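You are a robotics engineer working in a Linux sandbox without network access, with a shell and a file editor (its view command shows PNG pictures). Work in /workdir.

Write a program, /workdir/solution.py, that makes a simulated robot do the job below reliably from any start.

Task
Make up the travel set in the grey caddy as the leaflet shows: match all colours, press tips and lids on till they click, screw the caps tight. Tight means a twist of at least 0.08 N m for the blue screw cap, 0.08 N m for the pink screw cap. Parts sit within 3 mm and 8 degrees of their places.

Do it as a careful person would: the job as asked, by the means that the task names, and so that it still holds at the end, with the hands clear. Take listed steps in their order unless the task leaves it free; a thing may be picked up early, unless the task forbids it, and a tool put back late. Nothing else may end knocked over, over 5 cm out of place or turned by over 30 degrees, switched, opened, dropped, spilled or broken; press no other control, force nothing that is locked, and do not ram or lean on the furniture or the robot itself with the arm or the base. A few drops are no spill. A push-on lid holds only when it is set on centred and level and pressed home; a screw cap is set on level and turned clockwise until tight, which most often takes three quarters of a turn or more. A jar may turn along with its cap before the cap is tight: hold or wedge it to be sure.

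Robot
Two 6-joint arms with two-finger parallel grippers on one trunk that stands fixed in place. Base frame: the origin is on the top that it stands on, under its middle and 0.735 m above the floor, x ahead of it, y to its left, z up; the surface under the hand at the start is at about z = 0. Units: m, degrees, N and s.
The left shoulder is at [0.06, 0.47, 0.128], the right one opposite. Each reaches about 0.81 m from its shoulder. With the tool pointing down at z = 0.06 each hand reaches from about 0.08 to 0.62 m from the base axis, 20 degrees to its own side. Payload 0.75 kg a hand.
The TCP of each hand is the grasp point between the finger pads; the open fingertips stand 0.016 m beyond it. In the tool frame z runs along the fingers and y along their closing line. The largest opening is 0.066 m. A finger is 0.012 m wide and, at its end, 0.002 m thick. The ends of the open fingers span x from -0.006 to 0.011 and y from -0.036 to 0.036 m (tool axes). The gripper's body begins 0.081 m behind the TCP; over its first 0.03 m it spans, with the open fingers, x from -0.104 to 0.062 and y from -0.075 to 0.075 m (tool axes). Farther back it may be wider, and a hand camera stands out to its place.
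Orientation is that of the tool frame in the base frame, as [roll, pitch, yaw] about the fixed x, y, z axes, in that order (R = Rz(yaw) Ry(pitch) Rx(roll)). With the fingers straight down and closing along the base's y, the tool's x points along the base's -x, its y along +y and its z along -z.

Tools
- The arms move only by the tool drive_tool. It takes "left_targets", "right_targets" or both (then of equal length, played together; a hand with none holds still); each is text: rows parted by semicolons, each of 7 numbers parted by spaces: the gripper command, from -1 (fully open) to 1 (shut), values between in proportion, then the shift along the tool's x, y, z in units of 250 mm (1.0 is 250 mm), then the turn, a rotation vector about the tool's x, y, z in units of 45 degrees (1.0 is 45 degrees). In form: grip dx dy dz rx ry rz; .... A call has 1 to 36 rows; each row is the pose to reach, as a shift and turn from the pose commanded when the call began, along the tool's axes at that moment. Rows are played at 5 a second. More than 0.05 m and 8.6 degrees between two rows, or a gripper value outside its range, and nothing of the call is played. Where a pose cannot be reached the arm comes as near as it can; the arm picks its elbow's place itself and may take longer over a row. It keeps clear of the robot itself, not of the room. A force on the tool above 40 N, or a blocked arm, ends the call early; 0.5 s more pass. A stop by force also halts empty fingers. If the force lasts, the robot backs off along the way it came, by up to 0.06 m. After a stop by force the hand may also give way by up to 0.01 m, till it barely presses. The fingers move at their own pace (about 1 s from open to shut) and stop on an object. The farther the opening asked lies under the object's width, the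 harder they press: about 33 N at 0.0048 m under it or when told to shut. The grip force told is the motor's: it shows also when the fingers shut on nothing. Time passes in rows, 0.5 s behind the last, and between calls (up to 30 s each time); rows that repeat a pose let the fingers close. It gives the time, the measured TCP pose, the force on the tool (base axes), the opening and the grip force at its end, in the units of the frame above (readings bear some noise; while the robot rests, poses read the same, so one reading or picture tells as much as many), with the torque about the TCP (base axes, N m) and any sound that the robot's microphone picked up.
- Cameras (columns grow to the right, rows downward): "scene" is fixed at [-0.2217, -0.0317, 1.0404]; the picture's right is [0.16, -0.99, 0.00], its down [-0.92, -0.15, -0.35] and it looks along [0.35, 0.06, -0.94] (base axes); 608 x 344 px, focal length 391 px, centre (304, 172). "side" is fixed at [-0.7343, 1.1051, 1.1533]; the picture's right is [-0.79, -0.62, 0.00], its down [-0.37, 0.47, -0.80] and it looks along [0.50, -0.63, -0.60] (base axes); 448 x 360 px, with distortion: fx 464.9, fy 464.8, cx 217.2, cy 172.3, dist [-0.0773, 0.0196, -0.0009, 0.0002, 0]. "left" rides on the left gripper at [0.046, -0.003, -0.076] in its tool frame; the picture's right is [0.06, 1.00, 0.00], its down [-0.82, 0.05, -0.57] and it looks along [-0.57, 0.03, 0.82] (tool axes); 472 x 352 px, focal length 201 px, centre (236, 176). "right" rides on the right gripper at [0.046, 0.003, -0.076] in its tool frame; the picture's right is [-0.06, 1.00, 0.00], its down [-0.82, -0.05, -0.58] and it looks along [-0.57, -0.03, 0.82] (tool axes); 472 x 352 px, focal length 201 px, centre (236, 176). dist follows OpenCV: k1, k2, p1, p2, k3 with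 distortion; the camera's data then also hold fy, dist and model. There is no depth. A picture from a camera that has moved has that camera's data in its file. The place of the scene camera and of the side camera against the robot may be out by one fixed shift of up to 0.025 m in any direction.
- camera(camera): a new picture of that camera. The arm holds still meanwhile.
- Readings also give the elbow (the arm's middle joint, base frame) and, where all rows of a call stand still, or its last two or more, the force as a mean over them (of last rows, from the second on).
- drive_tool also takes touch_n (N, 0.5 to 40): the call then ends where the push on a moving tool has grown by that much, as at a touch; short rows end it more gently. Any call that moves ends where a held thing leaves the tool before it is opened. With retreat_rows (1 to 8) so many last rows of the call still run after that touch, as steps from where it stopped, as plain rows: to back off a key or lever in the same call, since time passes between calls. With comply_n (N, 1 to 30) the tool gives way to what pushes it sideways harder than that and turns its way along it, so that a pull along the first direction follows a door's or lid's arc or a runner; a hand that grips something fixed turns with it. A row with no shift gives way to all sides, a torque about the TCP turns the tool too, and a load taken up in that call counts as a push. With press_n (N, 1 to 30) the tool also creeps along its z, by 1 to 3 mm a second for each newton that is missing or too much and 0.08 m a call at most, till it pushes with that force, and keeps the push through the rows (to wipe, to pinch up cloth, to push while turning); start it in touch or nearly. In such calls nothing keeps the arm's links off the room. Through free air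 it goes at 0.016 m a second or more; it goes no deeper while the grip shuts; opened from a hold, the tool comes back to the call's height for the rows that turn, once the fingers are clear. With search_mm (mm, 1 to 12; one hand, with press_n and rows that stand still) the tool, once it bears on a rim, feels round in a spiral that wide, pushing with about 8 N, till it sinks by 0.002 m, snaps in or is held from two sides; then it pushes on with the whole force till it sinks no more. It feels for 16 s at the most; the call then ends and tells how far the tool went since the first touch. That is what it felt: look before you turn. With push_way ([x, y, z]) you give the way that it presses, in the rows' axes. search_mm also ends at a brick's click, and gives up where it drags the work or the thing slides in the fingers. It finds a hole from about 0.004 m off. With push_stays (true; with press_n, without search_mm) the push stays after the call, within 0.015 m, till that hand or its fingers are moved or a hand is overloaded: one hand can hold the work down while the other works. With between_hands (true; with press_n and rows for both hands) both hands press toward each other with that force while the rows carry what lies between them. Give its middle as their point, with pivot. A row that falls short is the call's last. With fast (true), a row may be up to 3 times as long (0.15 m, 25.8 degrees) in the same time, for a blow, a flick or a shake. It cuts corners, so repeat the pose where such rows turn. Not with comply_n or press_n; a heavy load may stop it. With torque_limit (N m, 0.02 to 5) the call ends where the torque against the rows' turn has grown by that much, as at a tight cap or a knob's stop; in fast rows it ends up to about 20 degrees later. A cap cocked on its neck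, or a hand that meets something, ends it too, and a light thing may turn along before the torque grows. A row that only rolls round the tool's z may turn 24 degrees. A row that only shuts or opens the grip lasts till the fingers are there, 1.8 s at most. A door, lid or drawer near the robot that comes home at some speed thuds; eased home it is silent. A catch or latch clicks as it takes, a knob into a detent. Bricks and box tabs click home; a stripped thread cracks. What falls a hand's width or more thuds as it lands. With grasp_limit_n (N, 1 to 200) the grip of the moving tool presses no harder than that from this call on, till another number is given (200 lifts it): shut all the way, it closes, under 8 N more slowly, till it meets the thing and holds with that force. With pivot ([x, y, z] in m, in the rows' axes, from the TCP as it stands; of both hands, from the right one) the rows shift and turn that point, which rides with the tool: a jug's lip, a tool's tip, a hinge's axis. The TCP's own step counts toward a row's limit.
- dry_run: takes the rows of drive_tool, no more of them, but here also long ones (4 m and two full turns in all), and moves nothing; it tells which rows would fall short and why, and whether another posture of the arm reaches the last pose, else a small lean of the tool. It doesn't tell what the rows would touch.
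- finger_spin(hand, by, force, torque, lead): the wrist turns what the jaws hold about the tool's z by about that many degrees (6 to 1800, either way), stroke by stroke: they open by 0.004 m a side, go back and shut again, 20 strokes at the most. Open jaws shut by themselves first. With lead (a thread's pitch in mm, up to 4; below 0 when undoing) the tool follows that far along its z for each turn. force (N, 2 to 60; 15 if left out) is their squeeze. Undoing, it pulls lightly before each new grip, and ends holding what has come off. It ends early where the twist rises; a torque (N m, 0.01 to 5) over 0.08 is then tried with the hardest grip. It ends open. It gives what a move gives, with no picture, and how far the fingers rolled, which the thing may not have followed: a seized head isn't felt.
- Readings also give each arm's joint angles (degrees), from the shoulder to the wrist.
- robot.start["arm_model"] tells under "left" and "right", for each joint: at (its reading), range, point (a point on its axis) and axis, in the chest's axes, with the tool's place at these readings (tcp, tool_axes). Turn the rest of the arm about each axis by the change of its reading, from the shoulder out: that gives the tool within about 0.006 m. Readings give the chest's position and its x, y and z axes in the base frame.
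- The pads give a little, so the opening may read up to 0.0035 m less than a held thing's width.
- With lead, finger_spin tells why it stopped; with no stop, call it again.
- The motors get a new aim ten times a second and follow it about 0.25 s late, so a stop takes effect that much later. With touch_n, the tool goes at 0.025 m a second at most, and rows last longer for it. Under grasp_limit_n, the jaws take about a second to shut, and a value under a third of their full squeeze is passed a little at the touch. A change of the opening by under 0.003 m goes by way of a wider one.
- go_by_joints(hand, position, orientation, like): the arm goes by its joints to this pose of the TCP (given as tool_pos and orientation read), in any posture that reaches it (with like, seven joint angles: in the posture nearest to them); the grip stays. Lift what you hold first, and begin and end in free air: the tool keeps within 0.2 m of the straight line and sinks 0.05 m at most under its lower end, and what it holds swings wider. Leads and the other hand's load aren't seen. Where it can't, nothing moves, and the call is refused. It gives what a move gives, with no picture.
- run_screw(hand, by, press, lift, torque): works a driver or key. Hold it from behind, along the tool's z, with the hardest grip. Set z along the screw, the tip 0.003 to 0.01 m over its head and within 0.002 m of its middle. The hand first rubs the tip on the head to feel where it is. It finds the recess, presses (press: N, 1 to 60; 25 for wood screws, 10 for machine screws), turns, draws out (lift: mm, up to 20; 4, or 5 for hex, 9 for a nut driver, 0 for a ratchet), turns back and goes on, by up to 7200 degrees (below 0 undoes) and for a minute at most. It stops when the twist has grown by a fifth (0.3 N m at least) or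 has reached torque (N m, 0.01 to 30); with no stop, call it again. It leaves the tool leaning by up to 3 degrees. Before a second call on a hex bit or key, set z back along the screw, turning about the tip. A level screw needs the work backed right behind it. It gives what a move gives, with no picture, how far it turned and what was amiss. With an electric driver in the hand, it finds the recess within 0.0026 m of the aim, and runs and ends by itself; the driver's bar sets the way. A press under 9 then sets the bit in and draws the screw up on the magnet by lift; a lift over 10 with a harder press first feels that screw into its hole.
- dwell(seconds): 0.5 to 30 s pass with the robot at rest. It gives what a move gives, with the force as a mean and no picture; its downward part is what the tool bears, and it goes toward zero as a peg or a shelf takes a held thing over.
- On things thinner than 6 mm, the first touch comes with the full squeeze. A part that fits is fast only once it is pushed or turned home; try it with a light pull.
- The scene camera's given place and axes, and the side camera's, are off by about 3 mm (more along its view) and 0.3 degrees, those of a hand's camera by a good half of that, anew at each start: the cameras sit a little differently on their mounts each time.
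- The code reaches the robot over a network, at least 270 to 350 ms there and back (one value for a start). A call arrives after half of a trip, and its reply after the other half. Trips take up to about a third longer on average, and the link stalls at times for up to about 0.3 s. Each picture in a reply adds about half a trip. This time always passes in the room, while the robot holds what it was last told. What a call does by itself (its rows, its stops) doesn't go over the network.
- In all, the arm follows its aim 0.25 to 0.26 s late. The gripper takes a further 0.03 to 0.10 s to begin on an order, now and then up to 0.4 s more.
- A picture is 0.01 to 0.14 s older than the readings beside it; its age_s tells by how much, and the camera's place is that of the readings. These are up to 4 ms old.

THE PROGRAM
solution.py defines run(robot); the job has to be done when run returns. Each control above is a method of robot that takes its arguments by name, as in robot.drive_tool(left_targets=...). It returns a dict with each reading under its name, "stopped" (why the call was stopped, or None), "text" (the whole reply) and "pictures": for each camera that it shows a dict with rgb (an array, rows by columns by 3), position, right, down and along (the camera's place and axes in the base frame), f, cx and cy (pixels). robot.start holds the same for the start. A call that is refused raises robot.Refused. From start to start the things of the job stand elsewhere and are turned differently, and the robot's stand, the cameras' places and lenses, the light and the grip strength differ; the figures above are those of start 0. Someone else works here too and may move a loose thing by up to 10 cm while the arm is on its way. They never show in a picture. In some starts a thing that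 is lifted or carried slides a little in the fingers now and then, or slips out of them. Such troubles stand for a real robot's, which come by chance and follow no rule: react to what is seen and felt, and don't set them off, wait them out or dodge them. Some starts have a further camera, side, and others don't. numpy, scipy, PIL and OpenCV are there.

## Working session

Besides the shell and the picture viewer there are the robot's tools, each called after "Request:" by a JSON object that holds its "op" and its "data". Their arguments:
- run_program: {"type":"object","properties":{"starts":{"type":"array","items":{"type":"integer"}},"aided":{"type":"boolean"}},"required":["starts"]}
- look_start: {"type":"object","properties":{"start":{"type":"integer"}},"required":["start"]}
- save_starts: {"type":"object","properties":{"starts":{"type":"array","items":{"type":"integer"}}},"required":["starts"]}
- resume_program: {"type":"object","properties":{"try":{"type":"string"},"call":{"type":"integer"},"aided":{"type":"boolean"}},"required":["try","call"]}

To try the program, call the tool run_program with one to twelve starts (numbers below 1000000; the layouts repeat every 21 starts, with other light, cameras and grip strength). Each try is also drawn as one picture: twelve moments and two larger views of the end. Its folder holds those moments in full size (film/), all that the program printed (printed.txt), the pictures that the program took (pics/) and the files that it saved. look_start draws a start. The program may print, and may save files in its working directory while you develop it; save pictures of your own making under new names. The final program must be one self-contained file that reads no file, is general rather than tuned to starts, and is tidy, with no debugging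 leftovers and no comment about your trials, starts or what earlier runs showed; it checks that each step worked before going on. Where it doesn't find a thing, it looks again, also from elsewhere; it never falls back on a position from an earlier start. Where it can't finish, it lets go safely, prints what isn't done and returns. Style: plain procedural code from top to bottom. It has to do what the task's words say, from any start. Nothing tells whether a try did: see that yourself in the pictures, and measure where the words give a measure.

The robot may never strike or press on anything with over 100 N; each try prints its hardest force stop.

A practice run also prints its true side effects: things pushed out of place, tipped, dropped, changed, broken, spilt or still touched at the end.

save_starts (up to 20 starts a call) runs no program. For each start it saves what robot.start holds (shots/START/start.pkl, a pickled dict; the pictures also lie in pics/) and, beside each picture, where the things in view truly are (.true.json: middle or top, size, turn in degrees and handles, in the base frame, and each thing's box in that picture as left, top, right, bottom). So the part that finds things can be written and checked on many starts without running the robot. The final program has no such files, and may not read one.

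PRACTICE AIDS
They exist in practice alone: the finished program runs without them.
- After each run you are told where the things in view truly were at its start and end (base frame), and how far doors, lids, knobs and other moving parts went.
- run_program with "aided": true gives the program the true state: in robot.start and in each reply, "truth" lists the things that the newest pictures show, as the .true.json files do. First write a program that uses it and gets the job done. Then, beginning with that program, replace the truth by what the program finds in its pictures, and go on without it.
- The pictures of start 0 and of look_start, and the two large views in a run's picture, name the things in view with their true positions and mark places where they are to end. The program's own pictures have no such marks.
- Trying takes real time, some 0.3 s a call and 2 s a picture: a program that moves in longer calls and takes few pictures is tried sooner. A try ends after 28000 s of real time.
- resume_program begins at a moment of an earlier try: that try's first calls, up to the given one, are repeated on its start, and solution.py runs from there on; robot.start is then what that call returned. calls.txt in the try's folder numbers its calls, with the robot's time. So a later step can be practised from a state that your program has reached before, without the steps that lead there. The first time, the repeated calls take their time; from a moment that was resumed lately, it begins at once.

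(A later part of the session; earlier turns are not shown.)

```bash
cd /workdir && cat src/3_move.py
```

```text
# ---------------------------------------------------------------- moving

OPEN = 0.066
# The fingers and what they hold cross the table above this height, clear of any part.
SAFE_HEIGHT = 0.105
STIFFNESS = np.array([43, 250, 230, 10, 55, 10.0])
FRICTION_BAND = np.array([0.3, 0.6, 0.38, 0.12, 0.12, 0.4]) * DEG
FLEX = np.array([0, -0.01, -0.06, -0.17, -0.17, 0]) * DEG

# Per hand: q (joints as read), aim (joints as commanded), width, error and flex (true joints less those read),
# base (the arm's shift on its stand), mount (the camera on the tool), part (what it holds) and hold (that part's pose in the tool frame).
arms = {}
session = {}


class Trouble(Exception):
    """A step cannot go on as planned."""


def true_joints(hand, q):
    return q + arms[hand]['error'] + arms[hand]['flex'] * weight_torques(hand, q)


def tool_pose(hand, q=None):
    return arms[hand]['base'] @ forward(hand, true_joints(hand, arms[hand]['q'] if q is None else q))


def joints_for(hand, tool):
    """The readings at which the tool truly has this pose."""
    q = backward(hand, inverse(arms[hand]['base']) @ tool) - arms[hand]['error']
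    return q - arms[hand]['flex'] * weight_torques(hand, q)


def read_pose(reply, hand):
    return pose(Rotation.from_euler('xyz', reply[hand + '_orientation'], degrees=True).as_matrix(), reply[hand + '_tool_pos'])


def listen(reply):
    session['heard'] += ''.join(line for line in reply['text'].splitlines() if line.startswith('heard'))
    return reply


def note(reply):
    for hand in HANDS:
        arm = arms[hand]
        q = backward(hand, read_pose(reply, hand))
        coarse = np.delete(reply[hand + '_joint angles'], 2) * DEG
        arm['q'] = q if (abs(q - coarse) < 2 * DEG).all() else coarse
        arm['width'], arm['push'] = reply[hand + '_grip_width'], reply[hand + '_ft_force'][Z]
        arm['twist'] = -read_pose(reply, hand)[:3, Z] @ reply[hand + '_torque']
        arm['sure'] &= not reply['stopped']
        if arm['part']:
            place[arm['part']] = tool_pose(hand) @ arm['hold']
    return listen(reply)


def resting_aim(hand, q, way):
    """The command that brings the soft joints to rest at q when they come along the given way."""
    sag = (np.array([0, -0.7, 0.55, 0, 0, 0]) + [0, 0.235, 0, 0, 0, 0] * weight_torques(hand, q)) * DEG
    return q - sag + arms[hand]['bias'] + FRICTION_BAND * np.clip(way / (0.03 * DEG), -1, 1)


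def renew_aim(hand):
    """Rows count from the commanded pose; where that is not surely known, it is set anew."""
    arm = arms[hand]
    arm['bias'] = np.zeros(6)
    arm['aim'] = resting_aim(hand, arm['q'], 0)
    tool = forward(hand, arm['aim'])
    try:
        note(session['robot'].go_by_joints(hand=hand, position=tool[:3, 3].tolist(), like=np.insert(arm['q'] / DEG, 2, 0).tolist(),
                                           orientation=Rotation.from_matrix(tool[:3, :3]).as_euler('xyz', degrees=True).tolist()))
        arm['sure'] = True
    except session['robot'].Refused:
        pass


def as_rows(hand, start, aims, openings):
    steps = inverse(forward(hand, start)) @ forward(hand, aims)
    grips = np.clip(1 - 2 * np.broadcast_to(openings, len(aims)) / OPEN, -1, 1)
    rows = np.c_[grips, steps[:, :3, 3] / 0.25, Rotation.from_matrix(steps[:, :3, :3]).as_rotvec(degrees=True) / 45]
    return ';'.join(' '.join('%.6f' % value for value in row) for row in rows)


def holding(hand):
    return arms[hand]['width'] > 0.4 * arms[hand]['grip']


def play(hand, aims, opening=None, fast=False):
    """Drives the hand through these commands, one a row where the steps allow it."""
    arm = arms[hand]
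    if opening is not None:
        arm['opening'] = opening
    if not within_range(np.array(aims), -2 * DEG).all() or abs(np.diff([arm['aim'], *aims], axis=0)).max() > 60 * DEG:
        raise Trouble('the %s arm cannot reach there' % hand)
    stride, swing = (0.13, 24 * DEG) if fast else (0.04, 8.2 * DEG)
    rows = []
    for last, aim in zip([arm['aim'], *aims], aims):
        step = offset(forward(hand, aim), forward(hand, last))
        rows += list(np.linspace(last, aim, 2 + int(max(length(step[:3]) / stride, length(step[3:]) / swing)))[1:])
    for first in range(0, len(rows), 36):
        batch = np.array(rows[first:first + 36])
        try:
            reply = note(session['robot'].drive_tool(**{hand + '_targets': as_rows(hand, arm['aim'], batch, arm['opening'])}, fast=fast))
        except session['robot'].Refused as refusal:
            raise Trouble('the %s arm refused a move: %s' % (hand, refusal))
        arm['aim'] = batch[-1]
        if reply['stopped'] or 'out of reach' in reply['text']:
            arm.update(aim=resting_aim(hand, arm['q'], 0), sure=False)
            raise Trouble('the %s arm was stopped: %s' % (hand, reply['stopped'] or 'out of reach'))
        if arm['part'] and not holding(hand):
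            raise Trouble('the %s has slipped out' % arm['part'])


def stay(hand, opening=None):
    play(hand, [arms[hand]['aim']], opening)


def rows_along(hand, corners, stride, swing):
    """Commands along straight joint moves, with the tool's steps under stride and swing, easing into each corner."""
    aims = []
    for a, b in zip(corners, corners[1:]):
        share = np.linspace(0, 1, 41)
        tools = forward(hand, a + (b - a) * share[:, None])
        turns = Rotation.from_matrix(np.swapaxes(tools[:-1, :3, :3], 1, 2) @ tools[1:, :3, :3]).magnitude()
        effort = np.maximum(length(np.diff(tools[:, :3, 3], axis=0)) / stride, turns / swing)
        effort = np.r_[0, np.cumsum(np.maximum(effort, abs(b - a).max() / 40 / (1.5 * swing)) + 1e-9)]
        count = int(np.ceil(effort[-1] + 0.2))
        marks = np.r_[np.arange(1, count + 1) / count * max(effort[-1] - 0.2, 0.8 * effort[-1]), effort[-1]]
        aims += list(a + (b - a) * np.interp(marks, effort, share)[:, None])
    return aims


def body_balls(hand, q, opening):
    """Centres and radii of balls that fill the arm at these joint angles; the fingers' come first."""
    upper, fore, _, _, tool = links(hand, q)
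    finger = FINGER_BALLS + [0, opening / 2, 0, 0]
    groups = ((tool, np.vstack([finger, finger * [1, -1, 1, 1], HAND_BALLS])), (fore, FORE_BALLS), (upper, UPPER_BALLS))
    return (np.concatenate([mapped(frame, balls[:, :3]) for frame, balls in groups], -2),
            np.concatenate([balls[:, 3] for _, balls in groups]))


def other_hand(hand):
    return HANDS[1 - HANDS.index(hand)]


def clearance(hand, q, opening, things, load=None, limit=0.03):
    """Least gap, up to the limit, that the arm and its load (name, pose in the tool) leave to the things at each row of q."""
    q = np.atleast_2d(q)
    centres, radii = body_balls(hand, true_joints(hand, q), opening)
    centres, small = centres + arms[hand]['base'][:3, 3], radii < 0.02
    others = {name: frame for name, frame in things.items() if name != hand + ' base'}
    gaps = [distance(centres[:, group], others, limit + radii[group].max()) - radii[group] for group in (small, ~small)]
    if load:
        gaps.append(distance(mapped(tool_pose(hand, q) @ load[1], SHAPES[load[0]]['hull']), others, limit))
    return np.minimum(np.hstack(gaps).min(1), limit)


def self_clearance(hand, q, opening, other_q, limit=0.03):
    """The same for the arm's own base and upper arm and for the other arm, which the robot shuns by its own readings."""
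    centres, radii = body_balls(hand, np.atleast_2d(q), opening)
    far_centres, far_radii = body_balls(other_hand(hand), other_q, OPEN)
    own, on_hand = hand + ' base', 2 * len(FINGER_BALLS) + len(HAND_BALLS)
    big, far_big, bulk = radii > 0.007, far_radii > 0.007, slice(on_hand - len(HAND_BALLS), on_hand - 2)
    gaps = [distance(centres[:, :on_hand], {own: place[own]}, limit + 0.045) - radii[:on_hand] + 0.008,
            (length(centres[:, big, None] - far_centres[far_big]) - far_radii[far_big]).min(-1) - radii[big] - 0.02,
            (length(centres[:, bulk, None] - centres[:, None, -len(UPPER_BALLS):]) - UPPER_BALLS[:, 3]).min(-1) - radii[bulk]]
    return np.minimum(np.hstack(gaps).min(1), limit)


def load_of(hand):
    return (arms[hand]['part'], arms[hand]['hold']) if arms[hand]['part'] else None


def plan_path(hand, start, goal, opening):
    """Corners of a free way in joint space, or None."""
    load, things, other_q = load_of(hand), all_but(arms[hand]['part']), arms[other_hand(hand)]['q']
    ends = np.array([start, goal])
    end_points = tool_pose(hand, ends)[:, :3, 3]

    def gaps(q):
        return np.array([clearance(hand, q, opening, things, load), self_clearance(hand, q, opening, other_q),
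                         clearance(hand, q, opening, {'table': shift(z=SAFE_HEIGHT - 0.03)}, load)])

    end_gaps = gaps(ends)
    if end_gaps[:2, 1].min() < 0:
        return None

    def free(a, b, margin):
        count = int(np.ceil((abs(b - a) * [0.5, 0.55, 0.45, 0.25, 0.25, 0.12]).sum() / 0.015)) + 1
        q = np.linspace(a, b, count + 1)
        away = length(tool_pose(hand, q)[:, None, :3, 3] - end_points)
        return (gaps(q) >= np.minimum(margin, (end_gaps[:, None] - 0.003 + 0.12 * away).min(-1))).all()

    def lifted(q, rise, back=0.0):
        tool = tool_pose(hand, q)
        inward = unit(SHOULDER[hand] - tool[:3, 3]) * [1, 1, 0]
        return joints_for(hand, shift(*(inward * back + [0, 0, rise])) @ tool)

    if free(start, goal, 0.025):
        return [start, goal]
    middle = (start + goal) / 2
    routes = [[lifted(middle, rise, back)] for rise, back in ((0.05, 0), (0.1, 0.03))]
    for height, back in ((0.13, 0), (0.17, 0.02), (0.22, 0.05)):
        routes.append([lifted(q, height - point[Z], back) for q, point in zip(ends, end_points) if point[Z] < height])
    rng = np.random.default_rng(0)
    for _ in range(60):
        first, second = rng.uniform(0.03, 0.14, 2)
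        via = start + (goal - start) * rng.uniform(0, 1, 6) + rng.normal(0, 10 * DEG, 6) * [1, 1, 1, 0, 1, 1]
        routes.append([lifted(start, first, rng.uniform(0, 0.05))] * rng.integers(2) + [lifted(via, rng.uniform(0, 0.12))]
                      + [lifted(goal, second, rng.uniform(0, 0.05))] * rng.integers(2))
    for margin, some in ((0.02, routes[:20]), (0.01, routes)):
        for vias in some:
            corners = [start] + vias + [goal]
            if vias and within_range(np.array(vias)).all() and all(free(a, b, margin) for a, b in zip(corners, corners[1:])):
                return corners
    return None


def travel(hand, goal, opening=None):
    """Goes to these joint readings by a free way."""
    arm = arms[hand]
    if not arm['sure']:
        renew_aim(hand)
    width = arm['width'] if opening is None else max(opening, arm['width'])
    corners = plan_path(hand, arm['q'], goal, width) if within_range(goal) else None
    if corners is None:
        raise Trouble('there is no free way for the %s arm' % hand)
    arm['bias'] = np.zeros(6)
    aims = [arm['aim']] + [resting_aim(hand, b, b - a) for a, b in zip(corners, corners[1:])]
    play(hand, rows_along(hand, aims, 0.06 if arm['part'] else 0.075, 19 * DEG) + aims[-1:], opening, fast=True)
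    arm['sure'] &= bool((abs(arm['q'] - goal) < 2.5 * DEG).all())


def follow(hand, q, opening=None, free=True):
    """Takes the joints through these readings; in free air it learns from where they come to rest."""
    arm = arms[hand]
    start = arm['q']
    ways = np.diff(np.vstack([start, q]), axis=0) * len(q)
    aims = list(resting_aim(hand, q, ways))
    arm['target'] = q[-1]
    play(hand, aims + aims[-1:], opening)
    if free:
        moved = (abs(ways[-1]) > 0.03 * DEG) & (abs(q[-1] - arm['q']) < 1.5 * DEG)
        arm['bias'] = arm['bias'] + 0.55 * moved * (q[-1] - arm['q'])


def glide(hand, goal, speed=0.06, opening=None, free=True):
    """Moves the tool straight to the goal."""
    start = tool_pose(hand)
    step = offset(goal, start)
    count = int(np.ceil(max(length(step[:3]) / (0.2 * speed), length(step[3:]) / (5 * DEG), 1)))
    q = joints_for(hand, nudged(start, step * np.linspace(0, 1, count + 1)[:, None]))
    follow(hand, arms[hand]['q'] + q[1:] - q[0], opening, free)


def trim(hand, goal, point, tolerance, tries=4):
    """Brings a point that rides with the tool (in the tool frame) close to its place at the goal."""
    for _ in range(tries):
        tool = tool_pose(hand)
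        miss = mapped(goal, point) - mapped(tool, point)
        dbg('    trim', miss / MM, offset(goal, tool)[3:] / DEG)
        if length(miss * [1, 1, 0.5]) < tolerance and length(offset(goal, tool)[3:]) < 1.3 * DEG:
            break
        glide(hand, goal, 0.04)


def bear(hand, frame, force, rows):
    """Takes the held part toward this pose, and so far beyond that it pushes there with the force."""
    arm = arms[hand]
    q = joints_for(hand, frame @ inverse(arm['hold']))
    q = q + jacobian(hand, arm['q'], frame[:3, 3])[:3].T @ force / STIFFNESS
    aims = resting_aim(hand, np.linspace(arm['target'], q, rows + 1)[[*range(1, rows + 1), rows]], 3 * (q - arm['target']) / rows)
    arm['target'] = q
    play(hand, aims)


def home(hand):
    return joints_for(hand, pointing_down(0.27, 0.40 * SIDE[hand], 0.2, -20 * SIDE[hand]))


def parked(hand):
    return length(tool_pose(hand)[:3, 3] - tool_pose(hand, home(hand))[:3, 3]) < 0.05


def park(hand):
    if not parked(hand):
        travel(hand, home(hand))
```

```bash
cd /workdir && cat src/6_plan.py
```

```text
# ---------------------------------------------------------------- planning grasps

FINGERTIP, PAD_MIDDLE = 16 * MM, 2.5 * MM
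ROUND, SQUARE = tuple(range(0, 360, 15)), (0, 90, 180, 270)
# Where each kind of part may be pinched: x, z, how far behind the fingertips, the width there, and the closing lines about its axis.
PINCHES = {'bottle': ((0, 38, 7, 26, SQUARE), (0, 34, 4, 26, SQUARE)),
           'tip': ((0, 15.5, 3, 11, ROUND), (0, 17, 2, 11, ROUND), (0, 8, 4, 14.5, ROUND)),
           'cap': ((0, 21, 8, 23, ROUND), (0, 19, 4, 23, ROUND)),
           'lid': ((0, 6.5, 4, 29, ROUND),),
           'case': ((18, 13, 3, 24, ROUND), (-18, 13, 3, 24, ROUND)),
           'mirror': ((0, 33, 7, 4, (0, 180)), (0, 45, 7, 4, (0, 180)), (0, 38, -1, 48, (90, 270))),
           'applicator': ((0, 36, 6, 12, ROUND), (0, 36, 2, 12, ROUND))}
# The turn about its axis that leaves a part as it was; those not named are round.
SYMMETRY = {'bottle': 90, 'case': 360, 'mirror': 360}
SLANTS = np.arange(-168, 169, 12) * DEG
# What it costs to set a part down on the way and take it anew.
DETOUR = 2.0


def hold_of(pinch, slant, spin):
    """A part's pose in the tool frame."""
    x, z, inset = np.array(pinch[:3]) * MM
    return shift(PAD_MIDDLE, 0, FINGERTIP - inset) @ turn(Y, np.pi + slant) @ turn(Z, -spin) @ shift(-x, 0, -z)


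def comfort(hand, tools, opening, things, leeway=0.0):
    """For each series of tool poses, a cost that grows near limits and obstacles (inf: impossible)."""
    q = joints_for(hand, tools)
    spare = np.minimum(q - JOINT_RANGE[0], JOINT_RANGE[1] - q) / DEG
    cost = (np.clip(1 - spare / [12, 12, 28, 20, 25, 15], 0, 1) ** 2).sum(-1).max(-1) * 3
    cost[~(spare + leeway / 2 > [4, 4, 6, 4, 4, 4]).all((-1, -2))] = np.inf
    cost[~(abs(np.diff(q, axis=-2)) < 35 * DEG).all((-1, -2))] = np.inf
    body = {name: frame for name, frame in things.items() if name in FURNITURE and name != 'table' or name == 'leaflet'}
    floor = {name: frame for name, frame in things.items() if name in ('table', 'caddy', *HOLDERS)}
    rest = {name: frame for name, frame in things.items() if name not in body and name not in floor}
    for group, least, ample in ((floor, -0.3, 2.5), (rest, 1, 7), (body, 3, 16), (None, 0, 18)):
        good = np.isfinite(cost)
        if good.any():
            flat = q[good].reshape(-1, 6)
            if group is None:
                gaps = self_clearance(hand, flat, opening, home(other_hand(hand)), ample * MM)
            else:
                gaps = clearance(hand, flat, opening, group, None, ample * MM)
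            gaps = gaps.reshape(good.sum(), -1).min(1) / MM
            cost[good] += np.where(gaps + leeway < least, np.inf, 3 * ((ample - gaps) / (ample - least)) ** 2)
    return cost


def cheapest(hand, tools, openings, things, leeway=0.0):
    """Cost of each series of tool poses with the best of the openings (each with its own cost), and that opening."""
    costs = np.array([comfort(hand, tools, opening, things, leeway) + extra for opening, extra in openings])
    return costs.min(0), np.array(openings)[costs.argmin(0), 0]


def approach(grasp):
    """Tool poses on the way to a grasp, from the last look on, and up again."""
    return np.stack([grasp @ shift(z=-0.04), grasp @ shift(z=-0.018), grasp, raised(grasp, 0.025), raised(grasp, 0.06)], -3)


def grasps_of(name, frame, hand, things, leeway=0.0):
    """The ways in which the hand can take a part that lies so."""
    grasps = []
    for rank, pinch in enumerate(PINCHES[kind(name)]):
        width, spins = pinch[3] * MM, np.array(pinch[4]) * DEG
        finger = FINGER_BALLS + [0, width / 2, 0, 0]
        balls = np.vstack([finger, finger * [1, -1, 1, 1], HAND_BALLS])
        holds = hold_of(pinch, SLANTS[:, None], spins)
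        tools = frame @ inverse(holds)
        fits = (tools[..., Z, Z] < -0.45) & (abs(tools[..., Z, Y]) < 0.4)
        fits[fits] = (depth_outside(name, holds[fits], balls[:, :3]) - balls[:, 3]).min(-1) > -0.6 * MM
        tools = tools[fits]
        costs, openings = cheapest(hand, approach(tools), ((width + 0.018, 0), (width + 0.011, 0.6), (width + 0.006, 1.8)), things, leeway)
        costs += (lean(tools @ turn(X, np.pi)) / (40 * DEG)) ** 2 + (tools[:, Z, Y] / 0.2) ** 2 + 0.3 * rank ** 3
        for failed_name, failed_tool in session['failed']:
            near = length((tools - failed_tool)[:, :3].reshape(-1, 12) * ([1, 1, 1, 30] * 3))
            costs += 3 * (failed_name == name) * np.exp(-(near / 0.7) ** 2)
        for cost, opening, slant, spin in zip(costs, openings, *np.nonzero(fits)):
            if np.isfinite(cost):
                grasps.append({'cost': cost, 'hand': hand, 'pinch': pinch, 'slant': SLANTS[slant], 'spin': spins[spin], 'opening': opening})
    return grasps


def best_plan(name, grasps, goal, depth, things):
    """The best of the grasps for setting the part down at the goal, coming from depth above it; None if none will do."""
    step = SYMMETRY.get(kind(name), 15) * DEG
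    known, best = {}, None
    for grasp in sorted(grasps, key=lambda grasp: grasp['cost']):
        cost = grasp['cost'] + ((grasp['slant'] - 4 * DEG) / (45 * DEG)) ** 2 * (depth > 0)
        if best and cost >= best['cost'] or depth > 0 and abs(grasp['slant']) > 90 * DEG:
            continue
        spin = (grasp['spin'] + 1e-6) % step
        key = grasp['hand'], grasp['pinch'], grasp['slant'], round(spin, 3)
        if key not in known:
            width, turns = grasp['pinch'][3] * MM, np.arange(0, 359 * DEG, step)
            tools = goal @ turn(Z, turns) @ inverse(hold_of(grasp['pinch'], grasp['slant'], spin))
            series = np.stack([raised(tools, height) for height in (0, depth / 2 + 0.01, depth + 0.025, depth + 0.06)], 1)
            costs, releases = cheapest(grasp['hand'], series, ((width + 0.01, 0), (width + 0.005, 0.5)), things)
            costs += (tools[:, Z, Y] / 0.2) ** 2 + (depth == 0) * (lean(tools @ turn(X, np.pi)) / (40 * DEG)) ** 2
            known[key] = costs.min(), releases[costs.argmin()], turns[costs.argmin()]
        extra, release, turned = known[key]
        if cost + extra < (best['cost'] if best else np.inf):
            best = {**grasp, 'cost': cost + extra, 'release': release, 'turn': turned + spin - grasp['spin']}
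    return best


def free_spots(name, hand):
    """Open, level places that the hand reaches with ease; the best first."""
    grid = np.mgrid[0.0:0.44:0.02, 0.08:0.44:0.02, 0:1].reshape(3, -1).T * [1, SIDE[hand], 1]
    around = ground(grid[:, None] + rotated(turn(Z, np.arange(0, 360, 30) * DEG), [0.045, 0, 0]))
    grid[:, Z] = around.max(1)
    room = distance(grid + 0.012 * UP, all_but(name, 'table', *HOLDERS), 0.1)
    level = (np.ptp(around, axis=1) == 0) & (distance(grid + 0.004 * UP, all_but(name, 'table'), 0.01) > 0.003)
    for board in HOLDERS:
        if board in place:
            posts = mapped(place[board], np.c_[SHAPES[board]['blocks'][1:, :2], np.zeros(3)])
            level &= length((grid[:, None] - posts)[..., :2]).min(1) > 0.05
    merit = room - 0.4 * abs(length((grid - SHOULDER[hand])[:, :2]) - 0.3) - ~level
    spots = []
    for k in np.argsort(-merit):
        if len(spots) < 2 and level[k] and room[k] > 0.04 and all(length(grid[k] - spot) > 0.08 for spot in spots):
            spots.append(grid[k])
    return spots


def resting_poses(name, spot):
    """The ways in which a part can be left on this spot."""
    frames = []
    for tilt in RESTS[kind(name)][0][:2]:
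        span = 360 if tilt or name == 'case' else 1
        frames += list(turn(Z, np.arange(0, span, 40) * DEG) @ turn(Y, tilt * DEG) @ shift(*-SHAPES[name]['centre']))
    return [shift(*spot) @ raised(frame, -mapped(frame, SHAPES[name]['hull'])[:, Z].min()) for frame in frames]


def plan_for(name, aside=False):
    """How to bring the part to its seat or, where that is awkward, first to a better place (its 'stop'); None if there is no way."""
    if kind(name) not in SYMMETRY:
        axis = place[name][:3, Z]
        place[name] = shift(*place[name][:3, 3]) @ turn(Z, np.arctan2(axis[Y], axis[X])) @ turn(Y, lean(place[name]))
    things, detour = all_but(name), DETOUR * (1 + 2 * session['moved'].count(name))
    seat, depth = None if aside else seat_of(name), SEATS[name][2] * MM
    for leeway in (0, 2, 4.5):
        grasps = {hand: grasps_of(name, place[name], hand, things, leeway) for hand in HANDS}
        best = None if aside else best_plan(name, grasps['left'] + grasps['right'], seat, depth, things)
        for hand in sorted(HANDS, key=lambda hand: -SIDE[hand] * place[name][Y, 3]):
            if not grasps[hand] or best and best['cost'] < min(grasp['cost'] for grasp in grasps[hand]) + detour:
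                continue
            for stop in (stop for spot in free_spots(name, hand) for stop in resting_poses(name, spot)):
                first = best_plan(name, grasps[hand], stop, 0, things)
                if not first or best and first['cost'] + detour > best['cost']:
                    continue
                second = {'cost': 0} if aside else best_plan(name, grasps_of(name, stop, hand, things), seat, depth, things)
                cost = first['cost'] + detour + (second['cost'] if second else 30)
                if not best or cost < best['cost']:
                    best = {**first, 'cost': cost, 'stop': stop}
        if best:
            return best
    return None


def overhead(hand, tool, opening):
    """Joint angles above this tool pose: clear of any part, as far as the arm can rise there."""
    low = clearance(hand, joints_for(hand, tool), opening, {'table': pose()}, load_of(hand), SAFE_HEIGHT)[0]
    tools = raised(tool, (SAFE_HEIGHT - low) * np.linspace(1, 0, 6))
    good = np.isfinite(comfort(hand, tools[:, None], opening, all_but(arms[hand]['part'])))
    return joints_for(hand, tools[good.argmax() if good.any() else -1])


def viewpoints(point, taken):
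    """Hands and joint angles for a look at the point; the best come first, and differ most from the views taken."""
    yaw, pitch, roll = np.mgrid[0:360:30, -25:26:25, -25:26:25].reshape(3, -1)
    tools = pointing_down(*point, yaw, pitch, roll) @ shift(0.026, 0, -0.14)
    tools = raised(tools, np.maximum(SAFE_HEIGHT + 0.025 - tools[:, Z, 3], 0))
    options = []
    for hand in HANDS:
        q, cameras = joints_for(hand, tools), tools @ arms[hand]['mount']
        costs = comfort(hand, tools[:, None], OPEN, place) + 0.3 * abs(q - arms[hand]['q']).max(1) + (not parked(other_hand(hand)))
        for view in taken:
            costs += 3 * np.exp(-(length(cameras[:, :3, 3] - view['camera'][:3, 3]) / 0.1) ** 2)
        for k in np.flatnonzero(np.isfinite(costs)):
            options.append((costs[k] + 5 * hidden({'camera': cameras[k]}, point[None] + 0.03 * UP, all_but(*SEATS))[0], hand, q[k]))
    return [option[1:] for option in sorted(options, key=lambda option: option[0])]
```

```bash
cd /workdir && cat src/7_handle.py src/9_run.py
```

```text
# ---------------------------------------------------------------- keeping track

# Per part: what it goes into or onto, where it sits there, and how far that lies under the mouth.
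SEATS = {'blue bottle': ('caddy', (*POCKETS['blue bottle'], 8), 20), 'pink bottle': ('caddy', (*POCKETS['pink bottle'], 8), 20),
         'blue tip': ('blue bottle', (0, 0, 59), 7), 'pink tip': ('pink bottle', (0, 0, 59), 7),
         'blue cap': ('blue bottle', (0, 0, 55), 13.5), 'pink cap': ('pink bottle', (0, 0, 55), 13.5),
         'case': ('caddy', (*POCKETS['case'], 22), 6),
         'green lid': ('case', (*WELLS['green lid'], 9), 8), 'white lid': ('case', (*WELLS['white lid'], 9), 8),
         'mirror': ('caddy', (*POCKETS['mirror'], 10), 18), 'applicator': ('caddy', (*POCKETS['applicator'], 8), 20)}
SNAPPING = ('tip', 'lid')
SEARCH_GRID = np.mgrid[0:0.37:0.18, -0.425:0.43:0.17, 0:1].reshape(3, -1).T

# How each part stands: 'lost', 'loose', 'started' (in its seat, but not home or not fast) or 'done'.
status = {}


def seat_of(name):
    host, spot, _ = SEATS[name]
    return place[host] @ shift(*np.array(spot) * MM)


def turn_in_seat(name):
    """The nearest turn about its axis with which the part fits its seat."""
    angle, step = heading(inverse(seat_of(name)) @ place[name]), SYMMETRY.get(kind(name), 0) * DEG
    return np.round(angle / step) * step if step else angle


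def move_with_riders(name, frame):
    for rider, (host, _, _) in SEATS.items():
        if host == name and status[rider] in ('started', 'done'):
            move_with_riders(rider, frame @ inverse(place[name]) @ place[rider])
    place[name] = pose(Rotation.from_matrix(frame[:3, :3]).as_matrix(), frame[:3, 3])


def refit_caddy(view):
    """Finds the caddy again, near its place or wherever it has got to; tells whether it showed."""
    before = place['caddy']
    for afar in (False, True):
        if afar:
            found = caddy_in(view, least=0.35)
            if not found:
                break
            move_with_riders('caddy', found['pose'])
        level = upright(raised(place['caddy'], -place['caddy'][Z, 3]))
        found = fit('caddy', level, [view], (3, 3, 1, 0.4, 0.4, 2), start=place['caddy'], reaches=(8, 5, 3, 2, 1.5))
        dbg('  caddy', afar, found['share'], found['count'], found['move'])
        if found['share'] > 0.55 and found['count'] > 40:
            move_with_riders('caddy', found['pose'])
            return True
    move_with_riders('caddy', before)
    return False


def sight_seat(name, view):
    """Finds the caddy and, within the play of its pocket, what the part goes onto; tells whether they showed."""
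    host = SEATS[name][0]
    if not refit_caddy(view):
        return False
    if host != 'caddy':
        found = fit(host, seat_of(host) @ turn(Z, turn_in_seat(host)), [view], (0.25, 0.25, 0.1, 0.5, 0.5, 0.5), reaches=(4, 3, 2, 1.5))
        dbg('  host', host, found['share'], found['count'], found['move'])
        move_with_riders(host, found['pose'])
    return True


def height_in_seat(name, view):
    """How far above home the part stands in its seat; None if it doesn't show there."""
    if status.get(SEATS[name][0], 'done') != 'done' or not sight_seat(name, view):
        return None
    seat = seat_of(name) @ turn(Z, turn_in_seat(name) if name in place else 0)
    trials = [fit(name, raised(seat, height * MM), [view], (0.4, 0.4, 1.5, 0.7, 0.7, 0.6), reaches=(3, 2, 1.5))
              for height in np.arange(0, 0.75 * SEATS[name][2], 3)]
    found = max(trials, key=lambda trial: trial['count'])
    free = fit(name, found['pose'], [view], (3, 3, 3, 6, 6, 6), centre_of(name, found['pose']), reaches=(6, 4, 3, 2, 1.5))
    gain, area = coverage(name, found['pose'], [view], [evidence(view, name)])
    dbg('  in seat', name, found['share'], found['count'], 'free', free['count'], free['move'], 'filled', gain / (area + 1e-6), offset(found['pose'], seat) / [MM, MM, MM, DEG, DEG, DEG])
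    if found['share'] < 0.4 or found['count'] < 8 or free['count'] > 1.4 * found['count'] + 8:
        return None
    move_with_riders(name, found['pose'])
    return found['pose'][Z, 3] - seat[Z, 3]


def judge(name, view):
    """Sets the part's status if it shows in its seat; tells whether it does."""
    height = height_in_seat(name, view)
    if height is not None:
        home_will_do = kind(name) not in ('cap', *SNAPPING)
        status[name] = 'done' if name in session['fast'] or home_will_do and height < 2 * MM else 'started'
    return height is not None


def convincing(found):
    return bool(found) and found['share'] > 0.5 and found['filled'] > 0.35 and found['count'] > 12


def review(name, view):
    """Brings a loose part's place up to date as far as this view shows it; tells whether it lay as thought."""
    frames = shift(*np.mgrid[-10:11:2, -10:11:2, 0:1].reshape(3, -1) * MM) @ place[name]
    starts = place[name], frames[coverage(name, frames, [view], [evidence(view, name)], 3)[0].argmax()]
    trials = [fit(name, frame, [view], (3, 3, 1, 0.5, 0.5, 2), centre_of(name, frame), reaches=(4, 3, 2, 1.5)) for frame in starts]
    found = max(trials, key=lambda trial: trial['count'])
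    dbg('  review', name, found['share'], found['count'], offset(found['pose'], place[name])[:3] / MM)
    if trials[0]['total'] < 12:
        return True
    if found['share'] > 0.45:
        place[name] = found['pose']
        return True
    found = locate(name, [view])
    if convincing(found):
        place[name] = found['pose']
    else:
        status[name] = 'lost'
    return False


def review_around(point, view):
    """Reviews the loose parts near the point; tells whether they all lay as thought."""
    held = arms[view['hand']]['part']
    near = [name for name in SEATS if status[name] == 'loose' and name != held and length((place[name][:3, 3] - point)[:2]) < 0.13]
    return all([review(name, view) for name in near])


def refit_held(hand, view):
    """Notices where the part has slid in the fingers."""
    arm = arms[hand]
    name, expected = arm['part'], view['tool'] @ arm['anchor']
    pivot = view['tool'] @ shift(PAD_MIDDLE, 0, 0.011)
    best = fit(name, expected, [view], (0.3, 0.2, 0.1, 0.1, 0.2, 0.3), pivot, reaches=(2, 1.5))
    starts = [expected]
    if best['share'] < 0.55:
        starts += [pivot @ shift(z=slide * MM) @ turn(Y, swing * DEG) @ inverse(pivot) @ expected for slide in (0, 4, 8) for swing in (-12, 0, 12)]
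    slid = max((fit(name, expected, [view], (2, 0.2, 4, 0.2, 6, 2), pivot, start, (7, 5, 3, 2, 1.5)) for start in starts), key=lambda trial: trial['count'])
    dbg('  held', name, best['share'], best['count'], best['move'], 'or', slid['count'], slid['move'])
    if slid['count'] > 1.35 * best['count'] + 8:
        dbg('  SLID')
        best, arm['anchor'] = slid, inverse(view['tool']) @ slid['pose']
    place[name], arm['hold'] = best['pose'], inverse(view['tool']) @ best['pose']


def look_at(point, taken):
    """A new view of the point, or None if no hand gets there."""
    for hand, q in viewpoints(point, taken)[:4]:
        try:
            park(other_hand(hand))
            travel(hand, q, OPEN)
            stay(hand)
            return look(hand)
        except Trouble:
            continue
    return None


def hunt(name):
    """Looks for a lost part from several sides: first round where it last was, then all over the table."""
    last = middle_of(name, dropped(name, place[name])) if name in place else place['caddy'][:3, 3]
    points = [last] * 3 + sorted(SEARCH_GRID, key=lambda point: length(point - last))
    views, checked = [], [last]
    while points:
        point = points.pop(0)
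        view = look_at(point, views)
        if not view:
            continue
        views.append(view)
        if length(point - place['caddy'][:3, 3]) < 0.15 and judge(name, view):
            return
        review_around(point, view)
        found = locate(name, views)
        dbg('  hunt', name, point / MM, found and (middle_of(name, found['pose']) / MM, found['share'], found['filled'], found['count'], found['views']))
        if convincing(found) and found['views'] > 1:
            place[name], status[name] = found['pose'], 'loose'
            session['fast'].discard(name)
            return
        if found and found['share'] > 0.35 and length(middle_of(name, found['pose']) - checked).min() > 0.03:
            checked.append(middle_of(name, found['pose']))
            points[:0] = checked[-1:] * 2
    raise Trouble('the %s is not to be seen' % name)


# ---------------------------------------------------------------- handling parts

# Per kind of part, on its way in: its tilt, how far its low edge starts short of the wall, how far that edge stands out,
# the push against the wall, how deep it is led then, and the least depth at which it is truly in.
ENTRIES = {'bottle': (9, 2.2, 16, 1.0, 5, 15), 'tip': (13, 1.6, 4.2, 0.7, 5, 3), 'cap': (5, -1.2, 11, 0.5, 8, 4.7),
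           'case': (7, 2.5, 33, 1.0, 5, 3.3), 'lid': (7, -2, 14.5, 0.9, 5, 3.5),
           'mirror': (13, 2, 18.4, 0.6, 5, 10), 'applicator': (12, 2, 5.9, 0.8, 5, 13)}
ENTRY_UNITS = np.array([DEG, MM, MM, 1, MM, MM])
CAP_PINCH, CAP_OPENING, CAP_STEP = (-2.5, 21, 8, 23), 0.034, 24 * DEG
# A cap is tight when it resists by this much more than it does while running down its thread.
TIGHT_TWIST = 0.095


def grasp_pose(name, plan):
    return place[name] @ inverse(hold_of(plan['pinch'], plan['slant'], plan['spin']))


def between_pads(name, hold, plan):
    """A part's pose in the tool once the pads have squared it up."""
    pinch = np.array([plan['pinch'][0], 0, plan['pinch'][1]]) * MM
    own = rotated(inverse(hold), [0, 1, 0]) * [1, 1, 0]
    if kind(name) in ('bottle', 'mirror'):
        own = np.round(own)
    twist = np.cross(rotated(hold, unit(own)), [0, 1, 0])
    return nudged(hold @ shift(*pinch), np.r_[0, -mapped(hold, pinch)[Y], 0, twist]) @ shift(*-pinch)


def sight_part(name, views):
    """Finds the part again in the close views on the way to it."""
    if status[name] == 'started':
        seen = height_in_seat(name, views[-1]) is not None or len(views) > 1
    else:
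        found = fit_loose(name, place[name], views, (7, 5, 3, 2, 1.5))
        dbg('  loose', name, found['share'], found['count'], offset(found['pose'], place[name]) / [MM, MM, MM, DEG, DEG, DEG], 'tilt', lean(found['pose']) / DEG)
        seen = found['share'] > 0.4
        place[name] = found['pose'] if seen else place[name]
    if not seen:
        status[name] = 'lost'
        raise Trouble('the %s is not where it was' % name)


def shut_on(name, plan):
    hand = plan['hand']
    arm = arms[hand]
    stay(hand, 0.0)
    dbg('  gripped', arm['width'] / MM)
    if not -4 < arm['width'] / MM - plan['pinch'][3] < 1.5 or arm['width'] < 0.3 * MM:
        status[name] = 'lost'
        session['failed'].append((name, tool_pose(hand)))
        raise Trouble('the fingers have missed the %s' % name)
    hold = between_pads(name, inverse(tool_pose(hand)) @ place[name], plan)
    dbg('  hold', offset(hold, hold_of(plan['pinch'], plan['slant'], plan['spin'])) / [MM, MM, MM, DEG, DEG, DEG])
    arm.update(part=name, hold=hold, anchor=hold, grip=arm['width'], origin=place[name])


def grip(name, plan):
    """Closes in on the part, looking again at each stage, and shuts the fingers on it."""
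    hand, planned = plan['hand'], grasp_pose(name, plan)
    park(other_hand(hand))
    travel(hand, overhead(hand, planned @ shift(z=-0.04), plan['opening']), plan['opening'])
    view = look(hand)
    if length(place[name][:3, 3] - place['caddy'][:3, 3]) < 0.14:
        refit_caddy(view)
    if not review_around(place[name][:3, 3], view):
        raise Trouble('things near the %s have moved' % name)
    travel(hand, joints_for(hand, grasp_pose(name, plan) @ shift(z=-0.04)))
    views = []
    for back in (0.016, 0):
        views.append(look(hand))
        sight_part(name, views)
        change = offset(grasp_pose(name, plan), planned)
        if length(change[:3]) > 0.015 or length(change[3:]) > 12 * DEG:
            raise Trouble('the %s lies otherwise than it seemed' % name)
        glide(hand, grasp_pose(name, plan) @ shift(z=-back))
    trim(hand, grasp_pose(name, plan), [PAD_MIDDLE, 0, 0.012], 0.9 * MM, 3)
    sight_part(name, views + [look(hand)])
    shut_on(name, plan)


def open_up(hand, opening):
    follow(hand, arms[hand]['q'][None], free=False)
    arms[hand]['part'] = None
    stay(hand, opening)


def let_go(hand, opening):
    open_up(hand, opening)
    glide(hand, raised(tool_pose(hand), 0.04))


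def set_down(hand, goal):
    """Leaves the held part at the goal."""
    arm = arms[hand]
    name = arm['part']
    travel(hand, overhead(hand, raised(goal, 0.025) @ inverse(arm['hold']), arm['width']))
    view = look(hand)
    refit_held(hand, view)
    if not review_around(goal[:3, 3], view) and distance(mapped(goal, SHAPES[name]['hull']), all_but(name, 'table', *HOLDERS), 0.02).min() < 0.02:
        raise Trouble('the place for the %s is taken' % name)
    travel(hand, joints_for(hand, raised(goal, 0.025) @ inverse(arm['hold'])))
    glide(hand, raised(goal, 0.004) @ inverse(arm['hold']), 0.04)
    for level in (0, -1.5, -3):
        bear(hand, raised(goal, level * MM), -UP, 2)
        dbg('  down', offset(place[name], goal) / [MM, MM, MM, DEG, DEG, DEG], arm['push'])
        if arm['push'] > 2.5:
            break
    let_go(hand, min(arm['width'] + 0.012, OPEN))
    place[name] = goal
    review(name, look(hand))


def mouth_of(name, plan):
    return seat_of(name) @ shift(z=SEATS[name][2] * MM) @ turn(Z, plan['turn'])


def sunk(name):
    return seat_of(name)[Z, 3] + SEATS[name][2] * MM - place[name][Z, 3]


def leaning(mouth, way, back, height, tilt):
    return nudged(mouth, np.r_[height * UP - back * way, tilt * np.cross(UP, way)])


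def outward(hand, point):
    """The level direction in which the arm is stiffest."""
    return unit((point - SHOULDER[hand]) * [1, 1, 0])


def ways_in(name, plan):
    """Directions in which the part may lean on its way in, the best first."""
    hand, mouth = plan['hand'], mouth_of(name, plan)
    tilt, back = (ENTRIES[kind(name)] * ENTRY_UNITS)[:2]
    stiff = outward(hand, mouth[:3, 3])
    if kind(name) in SYMMETRY:
        ways = rotated(turn(Z, np.arange(45, 360, 90) * DEG), mouth[:3, X])
    else:
        ways = rotated(turn(Z, np.arange(0, 360, 30) * DEG), stiff)
    tools = np.array([[leaning(mouth, way, back, height, tilt) for height in (0.001, 0.02)] for way in ways]) @ inverse(arms[hand]['hold'])
    costs = comfort(hand, tools, arms[hand]['width'], all_but(name), 3) + 2 * (1 - abs(ways @ stiff)) - 0.3 * ways @ stiff * np.sign(back)
    if not np.isfinite(costs).any():
        raise Trouble('the %s cannot go in as it is held' % name)
    return ways[np.argsort(costs)[:np.isfinite(costs).sum()]]


def hover(name, plan, way, height):
    """The tool pose that holds the part's low edge this high over the mouth."""
    tilt, back, reach = (ENTRIES[kind(name)] * ENTRY_UNITS)[:3]
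< truncated lines 328-356 >
...h'])


def lower(name, plan):
    """Takes the part on down toward its seat till it meets resistance."""
    hand, depth = plan['hand'], SEATS[name][2] * MM
    for level in np.r_[np.arange(sunk(name) + 0.005, depth - 0.002, 0.005), depth]:
        if kind(name) in ('cap', *SNAPPING) or arms[hand]['push'] > 6:
            break
        bear(hand, raised(mouth_of(name, plan), -level), -(3 if level == depth else 1) * UP, 2)
        dbg('  lower', rel(name, plan), arms[hand]['push'])


def insert(name, plan):
    """Brings the held part over its seat and into it."""
    hand = plan['hand']
    arm = arms[hand]
    over_nozzle = 0.017 * (kind(name) == 'cap')
    travel(hand, overhead(hand, hover(name, plan, ways_in(name, plan)[0], 0.022 + over_nozzle), arm['width']))
    before = place['caddy']
    sight_work(hand)
    if length(place['caddy'][:3, 3] - before[:3, 3]) > 0.012:
        travel(hand, overhead(hand, hover(name, plan, ways_in(name, plan)[0], 0.022 + over_nozzle), arm['width']))
        sight_work(hand)
    ways = ways_in(name, plan)
    dbg('  way', ways[0], outward(hand, seat_of(name)[:3, 3]))
    if sunk(name) < -0.04 - over_nozzle:
        travel(hand, joints_for(hand, hover(name, plan, ways[0], 0.02 + over_nozzle)))
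    if over_nozzle:
        trim(hand, hover(name, plan, ways[0], over_nozzle + 0.004), arm['hold'][:3, 3], 1.2 * MM)
    for attempt in range(5):
        way = ways[attempt // 2 % len(ways)]
        glide(hand, hover(name, plan, way, 0.005), 0.04)
        sight_work(hand)
        trim(hand, hover(name, plan, way, 0.004 if over_nozzle else 0.003), arm['hold'][:3, 3], 0.9 * MM)
        lead_in(name, plan, way)
        if sunk(name) > 2.5 * MM:
            lower(name, plan)
        if sunk(name) > ENTRIES[kind(name)][5] * MM or 'snap' in session['heard']:
            return
        glide(hand, raised(tool_pose(hand), max(sunk(name), 0) + 0.005))
    raise Trouble('the %s does not go in' % name)


def press_home(name, plan):
    """Presses a tip or lid till it clicks, lets go of the part and looks how it stands."""
    hand = plan['hand']
    status[name] = 'started'
    for force in (7, 12, 18, 24, 29):
        if kind(name) in SNAPPING and 'snap' not in session['heard']:
            bear(hand, raised(mouth_of(name, plan), -sunk(name)), -force * UP, 3)
            dbg('  press', force, rel(name, plan), arms[hand]['push'])
    if kind(name) in SNAPPING and 'snap' in session['heard']:
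        session['fast'].add(name)
    let_go(hand, plan['release'])
    if not judge(name, look(hand)):
        status[name] = 'done' if name in session['fast'] else 'lost'


def deliver(name, aside=False):
    """Takes a loose part to its seat, or to a better place."""
    plan = plan_for(name, aside)
    dbg('PLAN', name, plan and {key: value for key, value in plan.items() if key != 'pinch'}, plan and plan['pinch'][:4], 'from', middle_of(name, place[name]) / MM, lean(place[name]) / DEG)
    if not plan:
        raise Trouble('no hand can take the %s' % name)
    hand = plan['hand']
    grip(name, plan)
    session['failed'].append((name, tool_pose(hand)))
    glide(hand, raised(tool_pose(hand), 0.03))
    refit_held(hand, look(hand))
    session['heard'] = ''
    if 'stop' in plan:
        session['moved'].append(name)
        set_down(hand, plan['stop'] @ turn(Z, plan['turn']))
    else:
        insert(name, plan)
        press_home(name, plan)


def push_again(name):
    """Grips a part that has stuck on its way in and pushes it on; if that fails, it is to be put in anew."""
    grasps = [grasp for hand in HANDS for grasp in grasps_of(name, place[name], hand, all_but(name), 2)]
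    if not grasps:
        raise Trouble('no hand can take the %s' % name)
    plan = min(grasps, key=lambda grasp: grasp['cost'])
    grip(name, plan)
    plan.update(turn=turn_in_seat(name), release=plan['opening'])
    session['heard'] = ''
    lower(name, plan)
    press_home(name, plan)
    if status[name] == 'started':
        status[name] = 'loose'


def free_arc(name):
    """The hand that can turn the cap farthest in one stroke, the cap's heading at the start, and the number of steps."""
    hold, best = hold_of(CAP_PINCH, 0, 0), (None, 0, 0)
    for hand in sorted(HANDS, key=parked):
        q = np.tile(joints_for(hand, upright(place[name]) @ inverse(hold)), (27, 1))
        q[:, 5] = -SIDE[hand] * np.linspace(-13, 13, 27) * CAP_STEP / 2
        tools = tool_pose(hand, q)
        good = comfort(hand, np.stack([tools, raised(tools, 0.04)], 1), CAP_OPENING, all_but(name, name.replace('cap', 'tip'))) < 5
        for first in np.flatnonzero(good):
            steps = (np.r_[good[first:], False].argmin() - 1) // 2
            if steps > best[2] + 2 * (best[0] not in (None, hand)):
                best = hand, heading(tools[first] @ hold), steps
    return best


def twist_by(hand, axis, angle):
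    """Turns the held cap clockwise about this upright axis while pressing it down."""
    cap = place[arms[hand]['part']]
    bear(hand, shift(*axis[:2], cap[Z, 3]) @ turn(Z, heading(cap) - angle), -5 * UP, int(np.ceil(abs(angle) / (8.1 * DEG))))
    dbg('  twist', heading(cap) / DEG, (place[arms[hand]['part']][:3, 3] - axis) / MM, arms[hand]['twist'], arms[hand]['push'], arms[hand]['width'] / MM)


def stroke(hand, steps, twists):
    """Turns the held cap on by so many steps; tells whether it has come tight."""
    arm = arms[hand]
    axis = place[arm['part']][:3, 3]
    for _ in range(steps):
        twist_by(hand, axis, CAP_STEP)
        tight = np.median(twists) + TIGHT_TWIST
        if arm['twist'] > tight - 0.02:
            twist_by(hand, axis, CAP_STEP / 3)
            if arm['twist'] > tight:
                return True
        twists.append(arm['twist'])
        if length((place[arm['part']][:3, 3] - axis)[:2]) > 0.004 or not within_range(arm['q'] + [0, 0, 0, 0, 0, -SIDE[hand] * 1.5 * CAP_STEP]):
            break
    return False


def screw(name):
    """Turns a cap that sits on its neck, stroke by stroke, till it is tight."""
    hand, first, steps = free_arc(name)
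    dbg('SCREW', name, hand, first / DEG, steps)
    if not hand:
        raise Trouble('no hand can turn the %s' % name)
    plan = {'hand': hand, 'pinch': CAP_PINCH, 'slant': 0, 'spin': 0, 'opening': CAP_OPENING}
    arm, twists = arms[hand], [0.06]
    place[name] = shift(*place[name][:3, 3]) @ turn(Z, first)
    grip(name, plan)
    for _ in range(int(np.ceil(60 / steps))):
        axis, start = place[name][:2, 3], arm['q'][5]
        tight = stroke(hand, steps, twists)
        if tight:
            break
        open_up(hand, CAP_OPENING)
        place[name] = shift(*axis, place[name][Z, 3]) @ turn(Z, first)
        back = np.r_[arm['aim'][:5], start]
        play(hand, rows_along(hand, [arm['aim'], back], 0.05, 22 * DEG) + [back], fast=True)
        glide(hand, grasp_pose(name, plan))
        trim(hand, grasp_pose(name, plan), [0, 0, 0.012], 0.9 * MM, 3)
        shut_on(name, plan)
    let_go(hand, CAP_OPENING)
    height = height_in_seat(name, look(hand))
    dbg('  tight', tight, height)
    if height is None:
        status[name] = 'lost'
    if not tight or height is not None and height > 2.5 * MM:
        raise Trouble('the %s does not come tight' % name)
    session['fast'].add(name)
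    status[name] = 'done'


def recover(hand):
    """Frees the hand after a trouble; a loose part that it still holds goes back to where it came from."""
    arm = arms[hand]
    name = arm['part']
    if name and status[name] == 'loose' and holding(hand):
        for back in (True, False):
            try:
                glide(hand, raised(tool_pose(hand), 0.03 * back))
                return set_down(hand, arm['origin'] if back else dropped(name, place[name]))
            except Trouble as trouble:
                dbg('  while putting back:', trouble)
                if not arm['part'] or not holding(hand):
                    break
    if name:
        status[name] = 'lost'
        place[name] = place[name] if holding(hand) else dropped(name, place[name])
    try:
        if arm['part'] or arm['opening'] == 0:
            arm['part'] = None
            stay(hand, min(arm['width'] + 0.012, OPEN))
        low = clearance(hand, arm['q'], arm['width'], {'table': pose()}, None, SAFE_HEIGHT)[0]
        if low < SAFE_HEIGHT - 0.01:
            glide(hand, raised(tool_pose(hand), min(SAFE_HEIGHT - low, 0.04)))
    except Trouble as trouble:
        print(trouble)


# ---------------------------------------------------------------- the job

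# Tool poses of the right hand (x, y, z, yaw, pitch, roll) that show the table, and the caddy from all sides.
SURVEY = ((0.11, -0.17, 0.18, -30, 10, -20), (0.15, 0, 0.16, -30, -20, -10), (0.11, -0.11, 0.16, 75, -20, -20),
          (0.14, -0.22, 0.16, 75, 20, 30), (0.15, -0.06, 0.15, 180, -10, 0), (0.21, -0.08, 0.17, 165, -30, -30),
          (0.26, -0.26, 0.24, 165, 30, 20))
# The leaflet's steps.
STEPS = (('blue bottle', 'pink bottle'), ('blue tip', 'pink tip'), ('blue cap', 'pink cap'), ('case',),
         ('green lid', 'white lid'), ('mirror',), ('applicator',))


def begin(robot):
    session.clear()
    session.update(robot=robot, heard='', failed=[], moved=[], fast=set())
    status.update(dict.fromkeys(SEATS, 'lost'))
    place.clear()
    place.update(FURNITURE, leaflet=shift(0.355, 0, 0) @ turn(Z, -90 * DEG) @ LEAFLET_PANEL)
    for hand in HANDS:
        picture = robot.start['pictures'].get(hand) or robot.camera(camera=hand)['pictures'][hand]
        mount = inverse(read_pose(robot.start, hand)) @ camera_pose(picture)
        arms[hand] = {'sure': False, 'bias': np.zeros(6), 'balance': np.ones(3, np.float32), 'opening': OPEN, 'part': None,
                      'mount': mount, 'given mount': mount}
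    forget_errors()
    note(robot.start)


def forget_errors():
    for arm in arms.values():
        arm.update(error=np.zeros(6), flex=np.zeros(6), base=pose())


def survey_pictures(step_aside):
    views = []
    for hand in sorted(HANDS, key=lambda hand: -abs(tool_pose(hand)[Y, 3])):
        travel(hand, home(hand), OPEN)
    for hand in HANDS:
        for spot in SURVEY:
            mirrored = np.multiply(np.add(spot, (0, step_aside, 0, 0, 0, 0)), (1, -1, 1, -1, 1, -1) if hand == 'left' else 1)
            try:
                travel(hand, joints_for(hand, pointing_down(*mirrored)))
                stay(hand)
                views.append(look(hand))
            except Trouble as trouble:
                print(trouble)
        travel(hand, home(hand))
    return views


def survey():
    """Looks over the table with both hands, learns the arms' errors from the caddy, and finds everything."""
    for step_aside in (0, 0.03, -0.03):
        forget_errors()
        views = survey_pictures(step_aside)
        for hand in HANDS:
            learn_mount(hand, views)
        balance_colours(views)
        sightings = sight_caddy(views)
        if len(sightings) < 4:
            continue
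        sightings = sight_caddy(views, [calibrate(sightings)])
        place['caddy'] = calibrate(sightings)
        dbg('misses', np.array([sighting['miss'] for sighting in sightings]))
        good = [sighting['view']['hand'] for sighting in sightings if sighting['miss'] < 6]
        if min(map(good.count, HANDS)) >= 3 and len(good) >= len(sightings) - 2:
            break
    if 'caddy' not in place:
        raise Trouble('the caddy is not to be seen')
    locate_fixtures([prepare(view) for view in views])
    for name in LOOSE:
        found = locate(name, views)
        if found:
            place[name], status[name] = found['pose'], 'loose' if convincing(found) else 'lost'
        dbg('found', name, status[name], found and (middle_of(name, found['pose']) / MM, lean(found['pose']) / DEG, found['share'], found['filled']))


def ready(name):
    """Whether the part is still to be done, and what must come before it is."""
    before = name.replace('cap', 'tip') if kind(name) == 'cap' else SEATS[name][0]
    return status[name] != 'done' and status.get(before, 'done') == 'done'


def in_the_way(name):
    """The loose part that lies closest by this one or its seat, if any lies close and has not been moved yet."""
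    points = np.vstack([mapped(frame, SHAPES[name]['hull']) for frame in (place[name], seat_of(name))])
    gaps = {other: distance(points, {other: place[other]}, 0.03).min() for other in LOOSE
            if other != name and status[other] == 'loose' and other not in session['moved']}
    return min((other for other in gaps if gaps[other] < 0.025), key=gaps.get, default=None)


def work_on(name, make_room):
    """Goes on with a part from however it stands, till it is done or there is trouble."""
    try:
        for _ in range(5):
            dbg('== ', name, status[name])
            if status[name] == 'lost':
                hunt(name)
            elif status[name] == 'loose' and make_room and in_the_way(name):
                deliver(in_the_way(name), aside=True)
            elif status[name] == 'loose':
                deliver(name)
            elif status[name] == 'started' and kind(name) == 'cap':
                screw(name)
            elif status[name] == 'started':
                push_again(name)
            dbg_truth(name)
            if status[name] == 'done':
                break
    except Trouble as trouble:
        print('%s: %s' % (name, trouble))
        dbg('TROUBLE', name, trouble)
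        for hand in HANDS:
            recover(hand)


def inspect():
    """Looks at the set from up to three sides; a part that shows at home in none of the views is looked for anew."""
    views, doubtful = [], [name for name in SEATS if status[name] == 'done' and kind(name) != 'tip']
    while doubtful and len(views) < 3:
        view = look_at(place['caddy'][:3, 3] + 0.04 * UP, views)
        if not view:
            return
        views.append(view)
        heights = {name: height_in_seat(name, view) for name in doubtful}
        doubtful = [name for name in doubtful if heights[name] is None or heights[name] > 2.5 * MM]
        dbg('doubtful', doubtful)
    status.update(dict.fromkeys(doubtful, 'lost'))


def make_up_set():
    for round_number in range(2):
        for step in STEPS:
            for attempt in range(6 - 3 * round_number):
                for name in filter(ready, step):
                    work_on(name, attempt in (2, 4))
            dbg_checkpoint(step[0])
        if not round_number:
            inspect()


def run(robot):
    begin(robot)
    try:
        survey()
        dbg_checkpoint('survey')
        make_up_set()
    except Trouble as trouble:
        print(trouble)
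    for hand in sorted(HANDS, key=parked):
        try:
            park(hand)
        except Trouble as trouble:
            print(trouble)
    missing = [name for name in SEATS if status[name] != 'done']
    print('Not done: ' + ', '.join(missing) if missing else 'The travel set is made up.')
```

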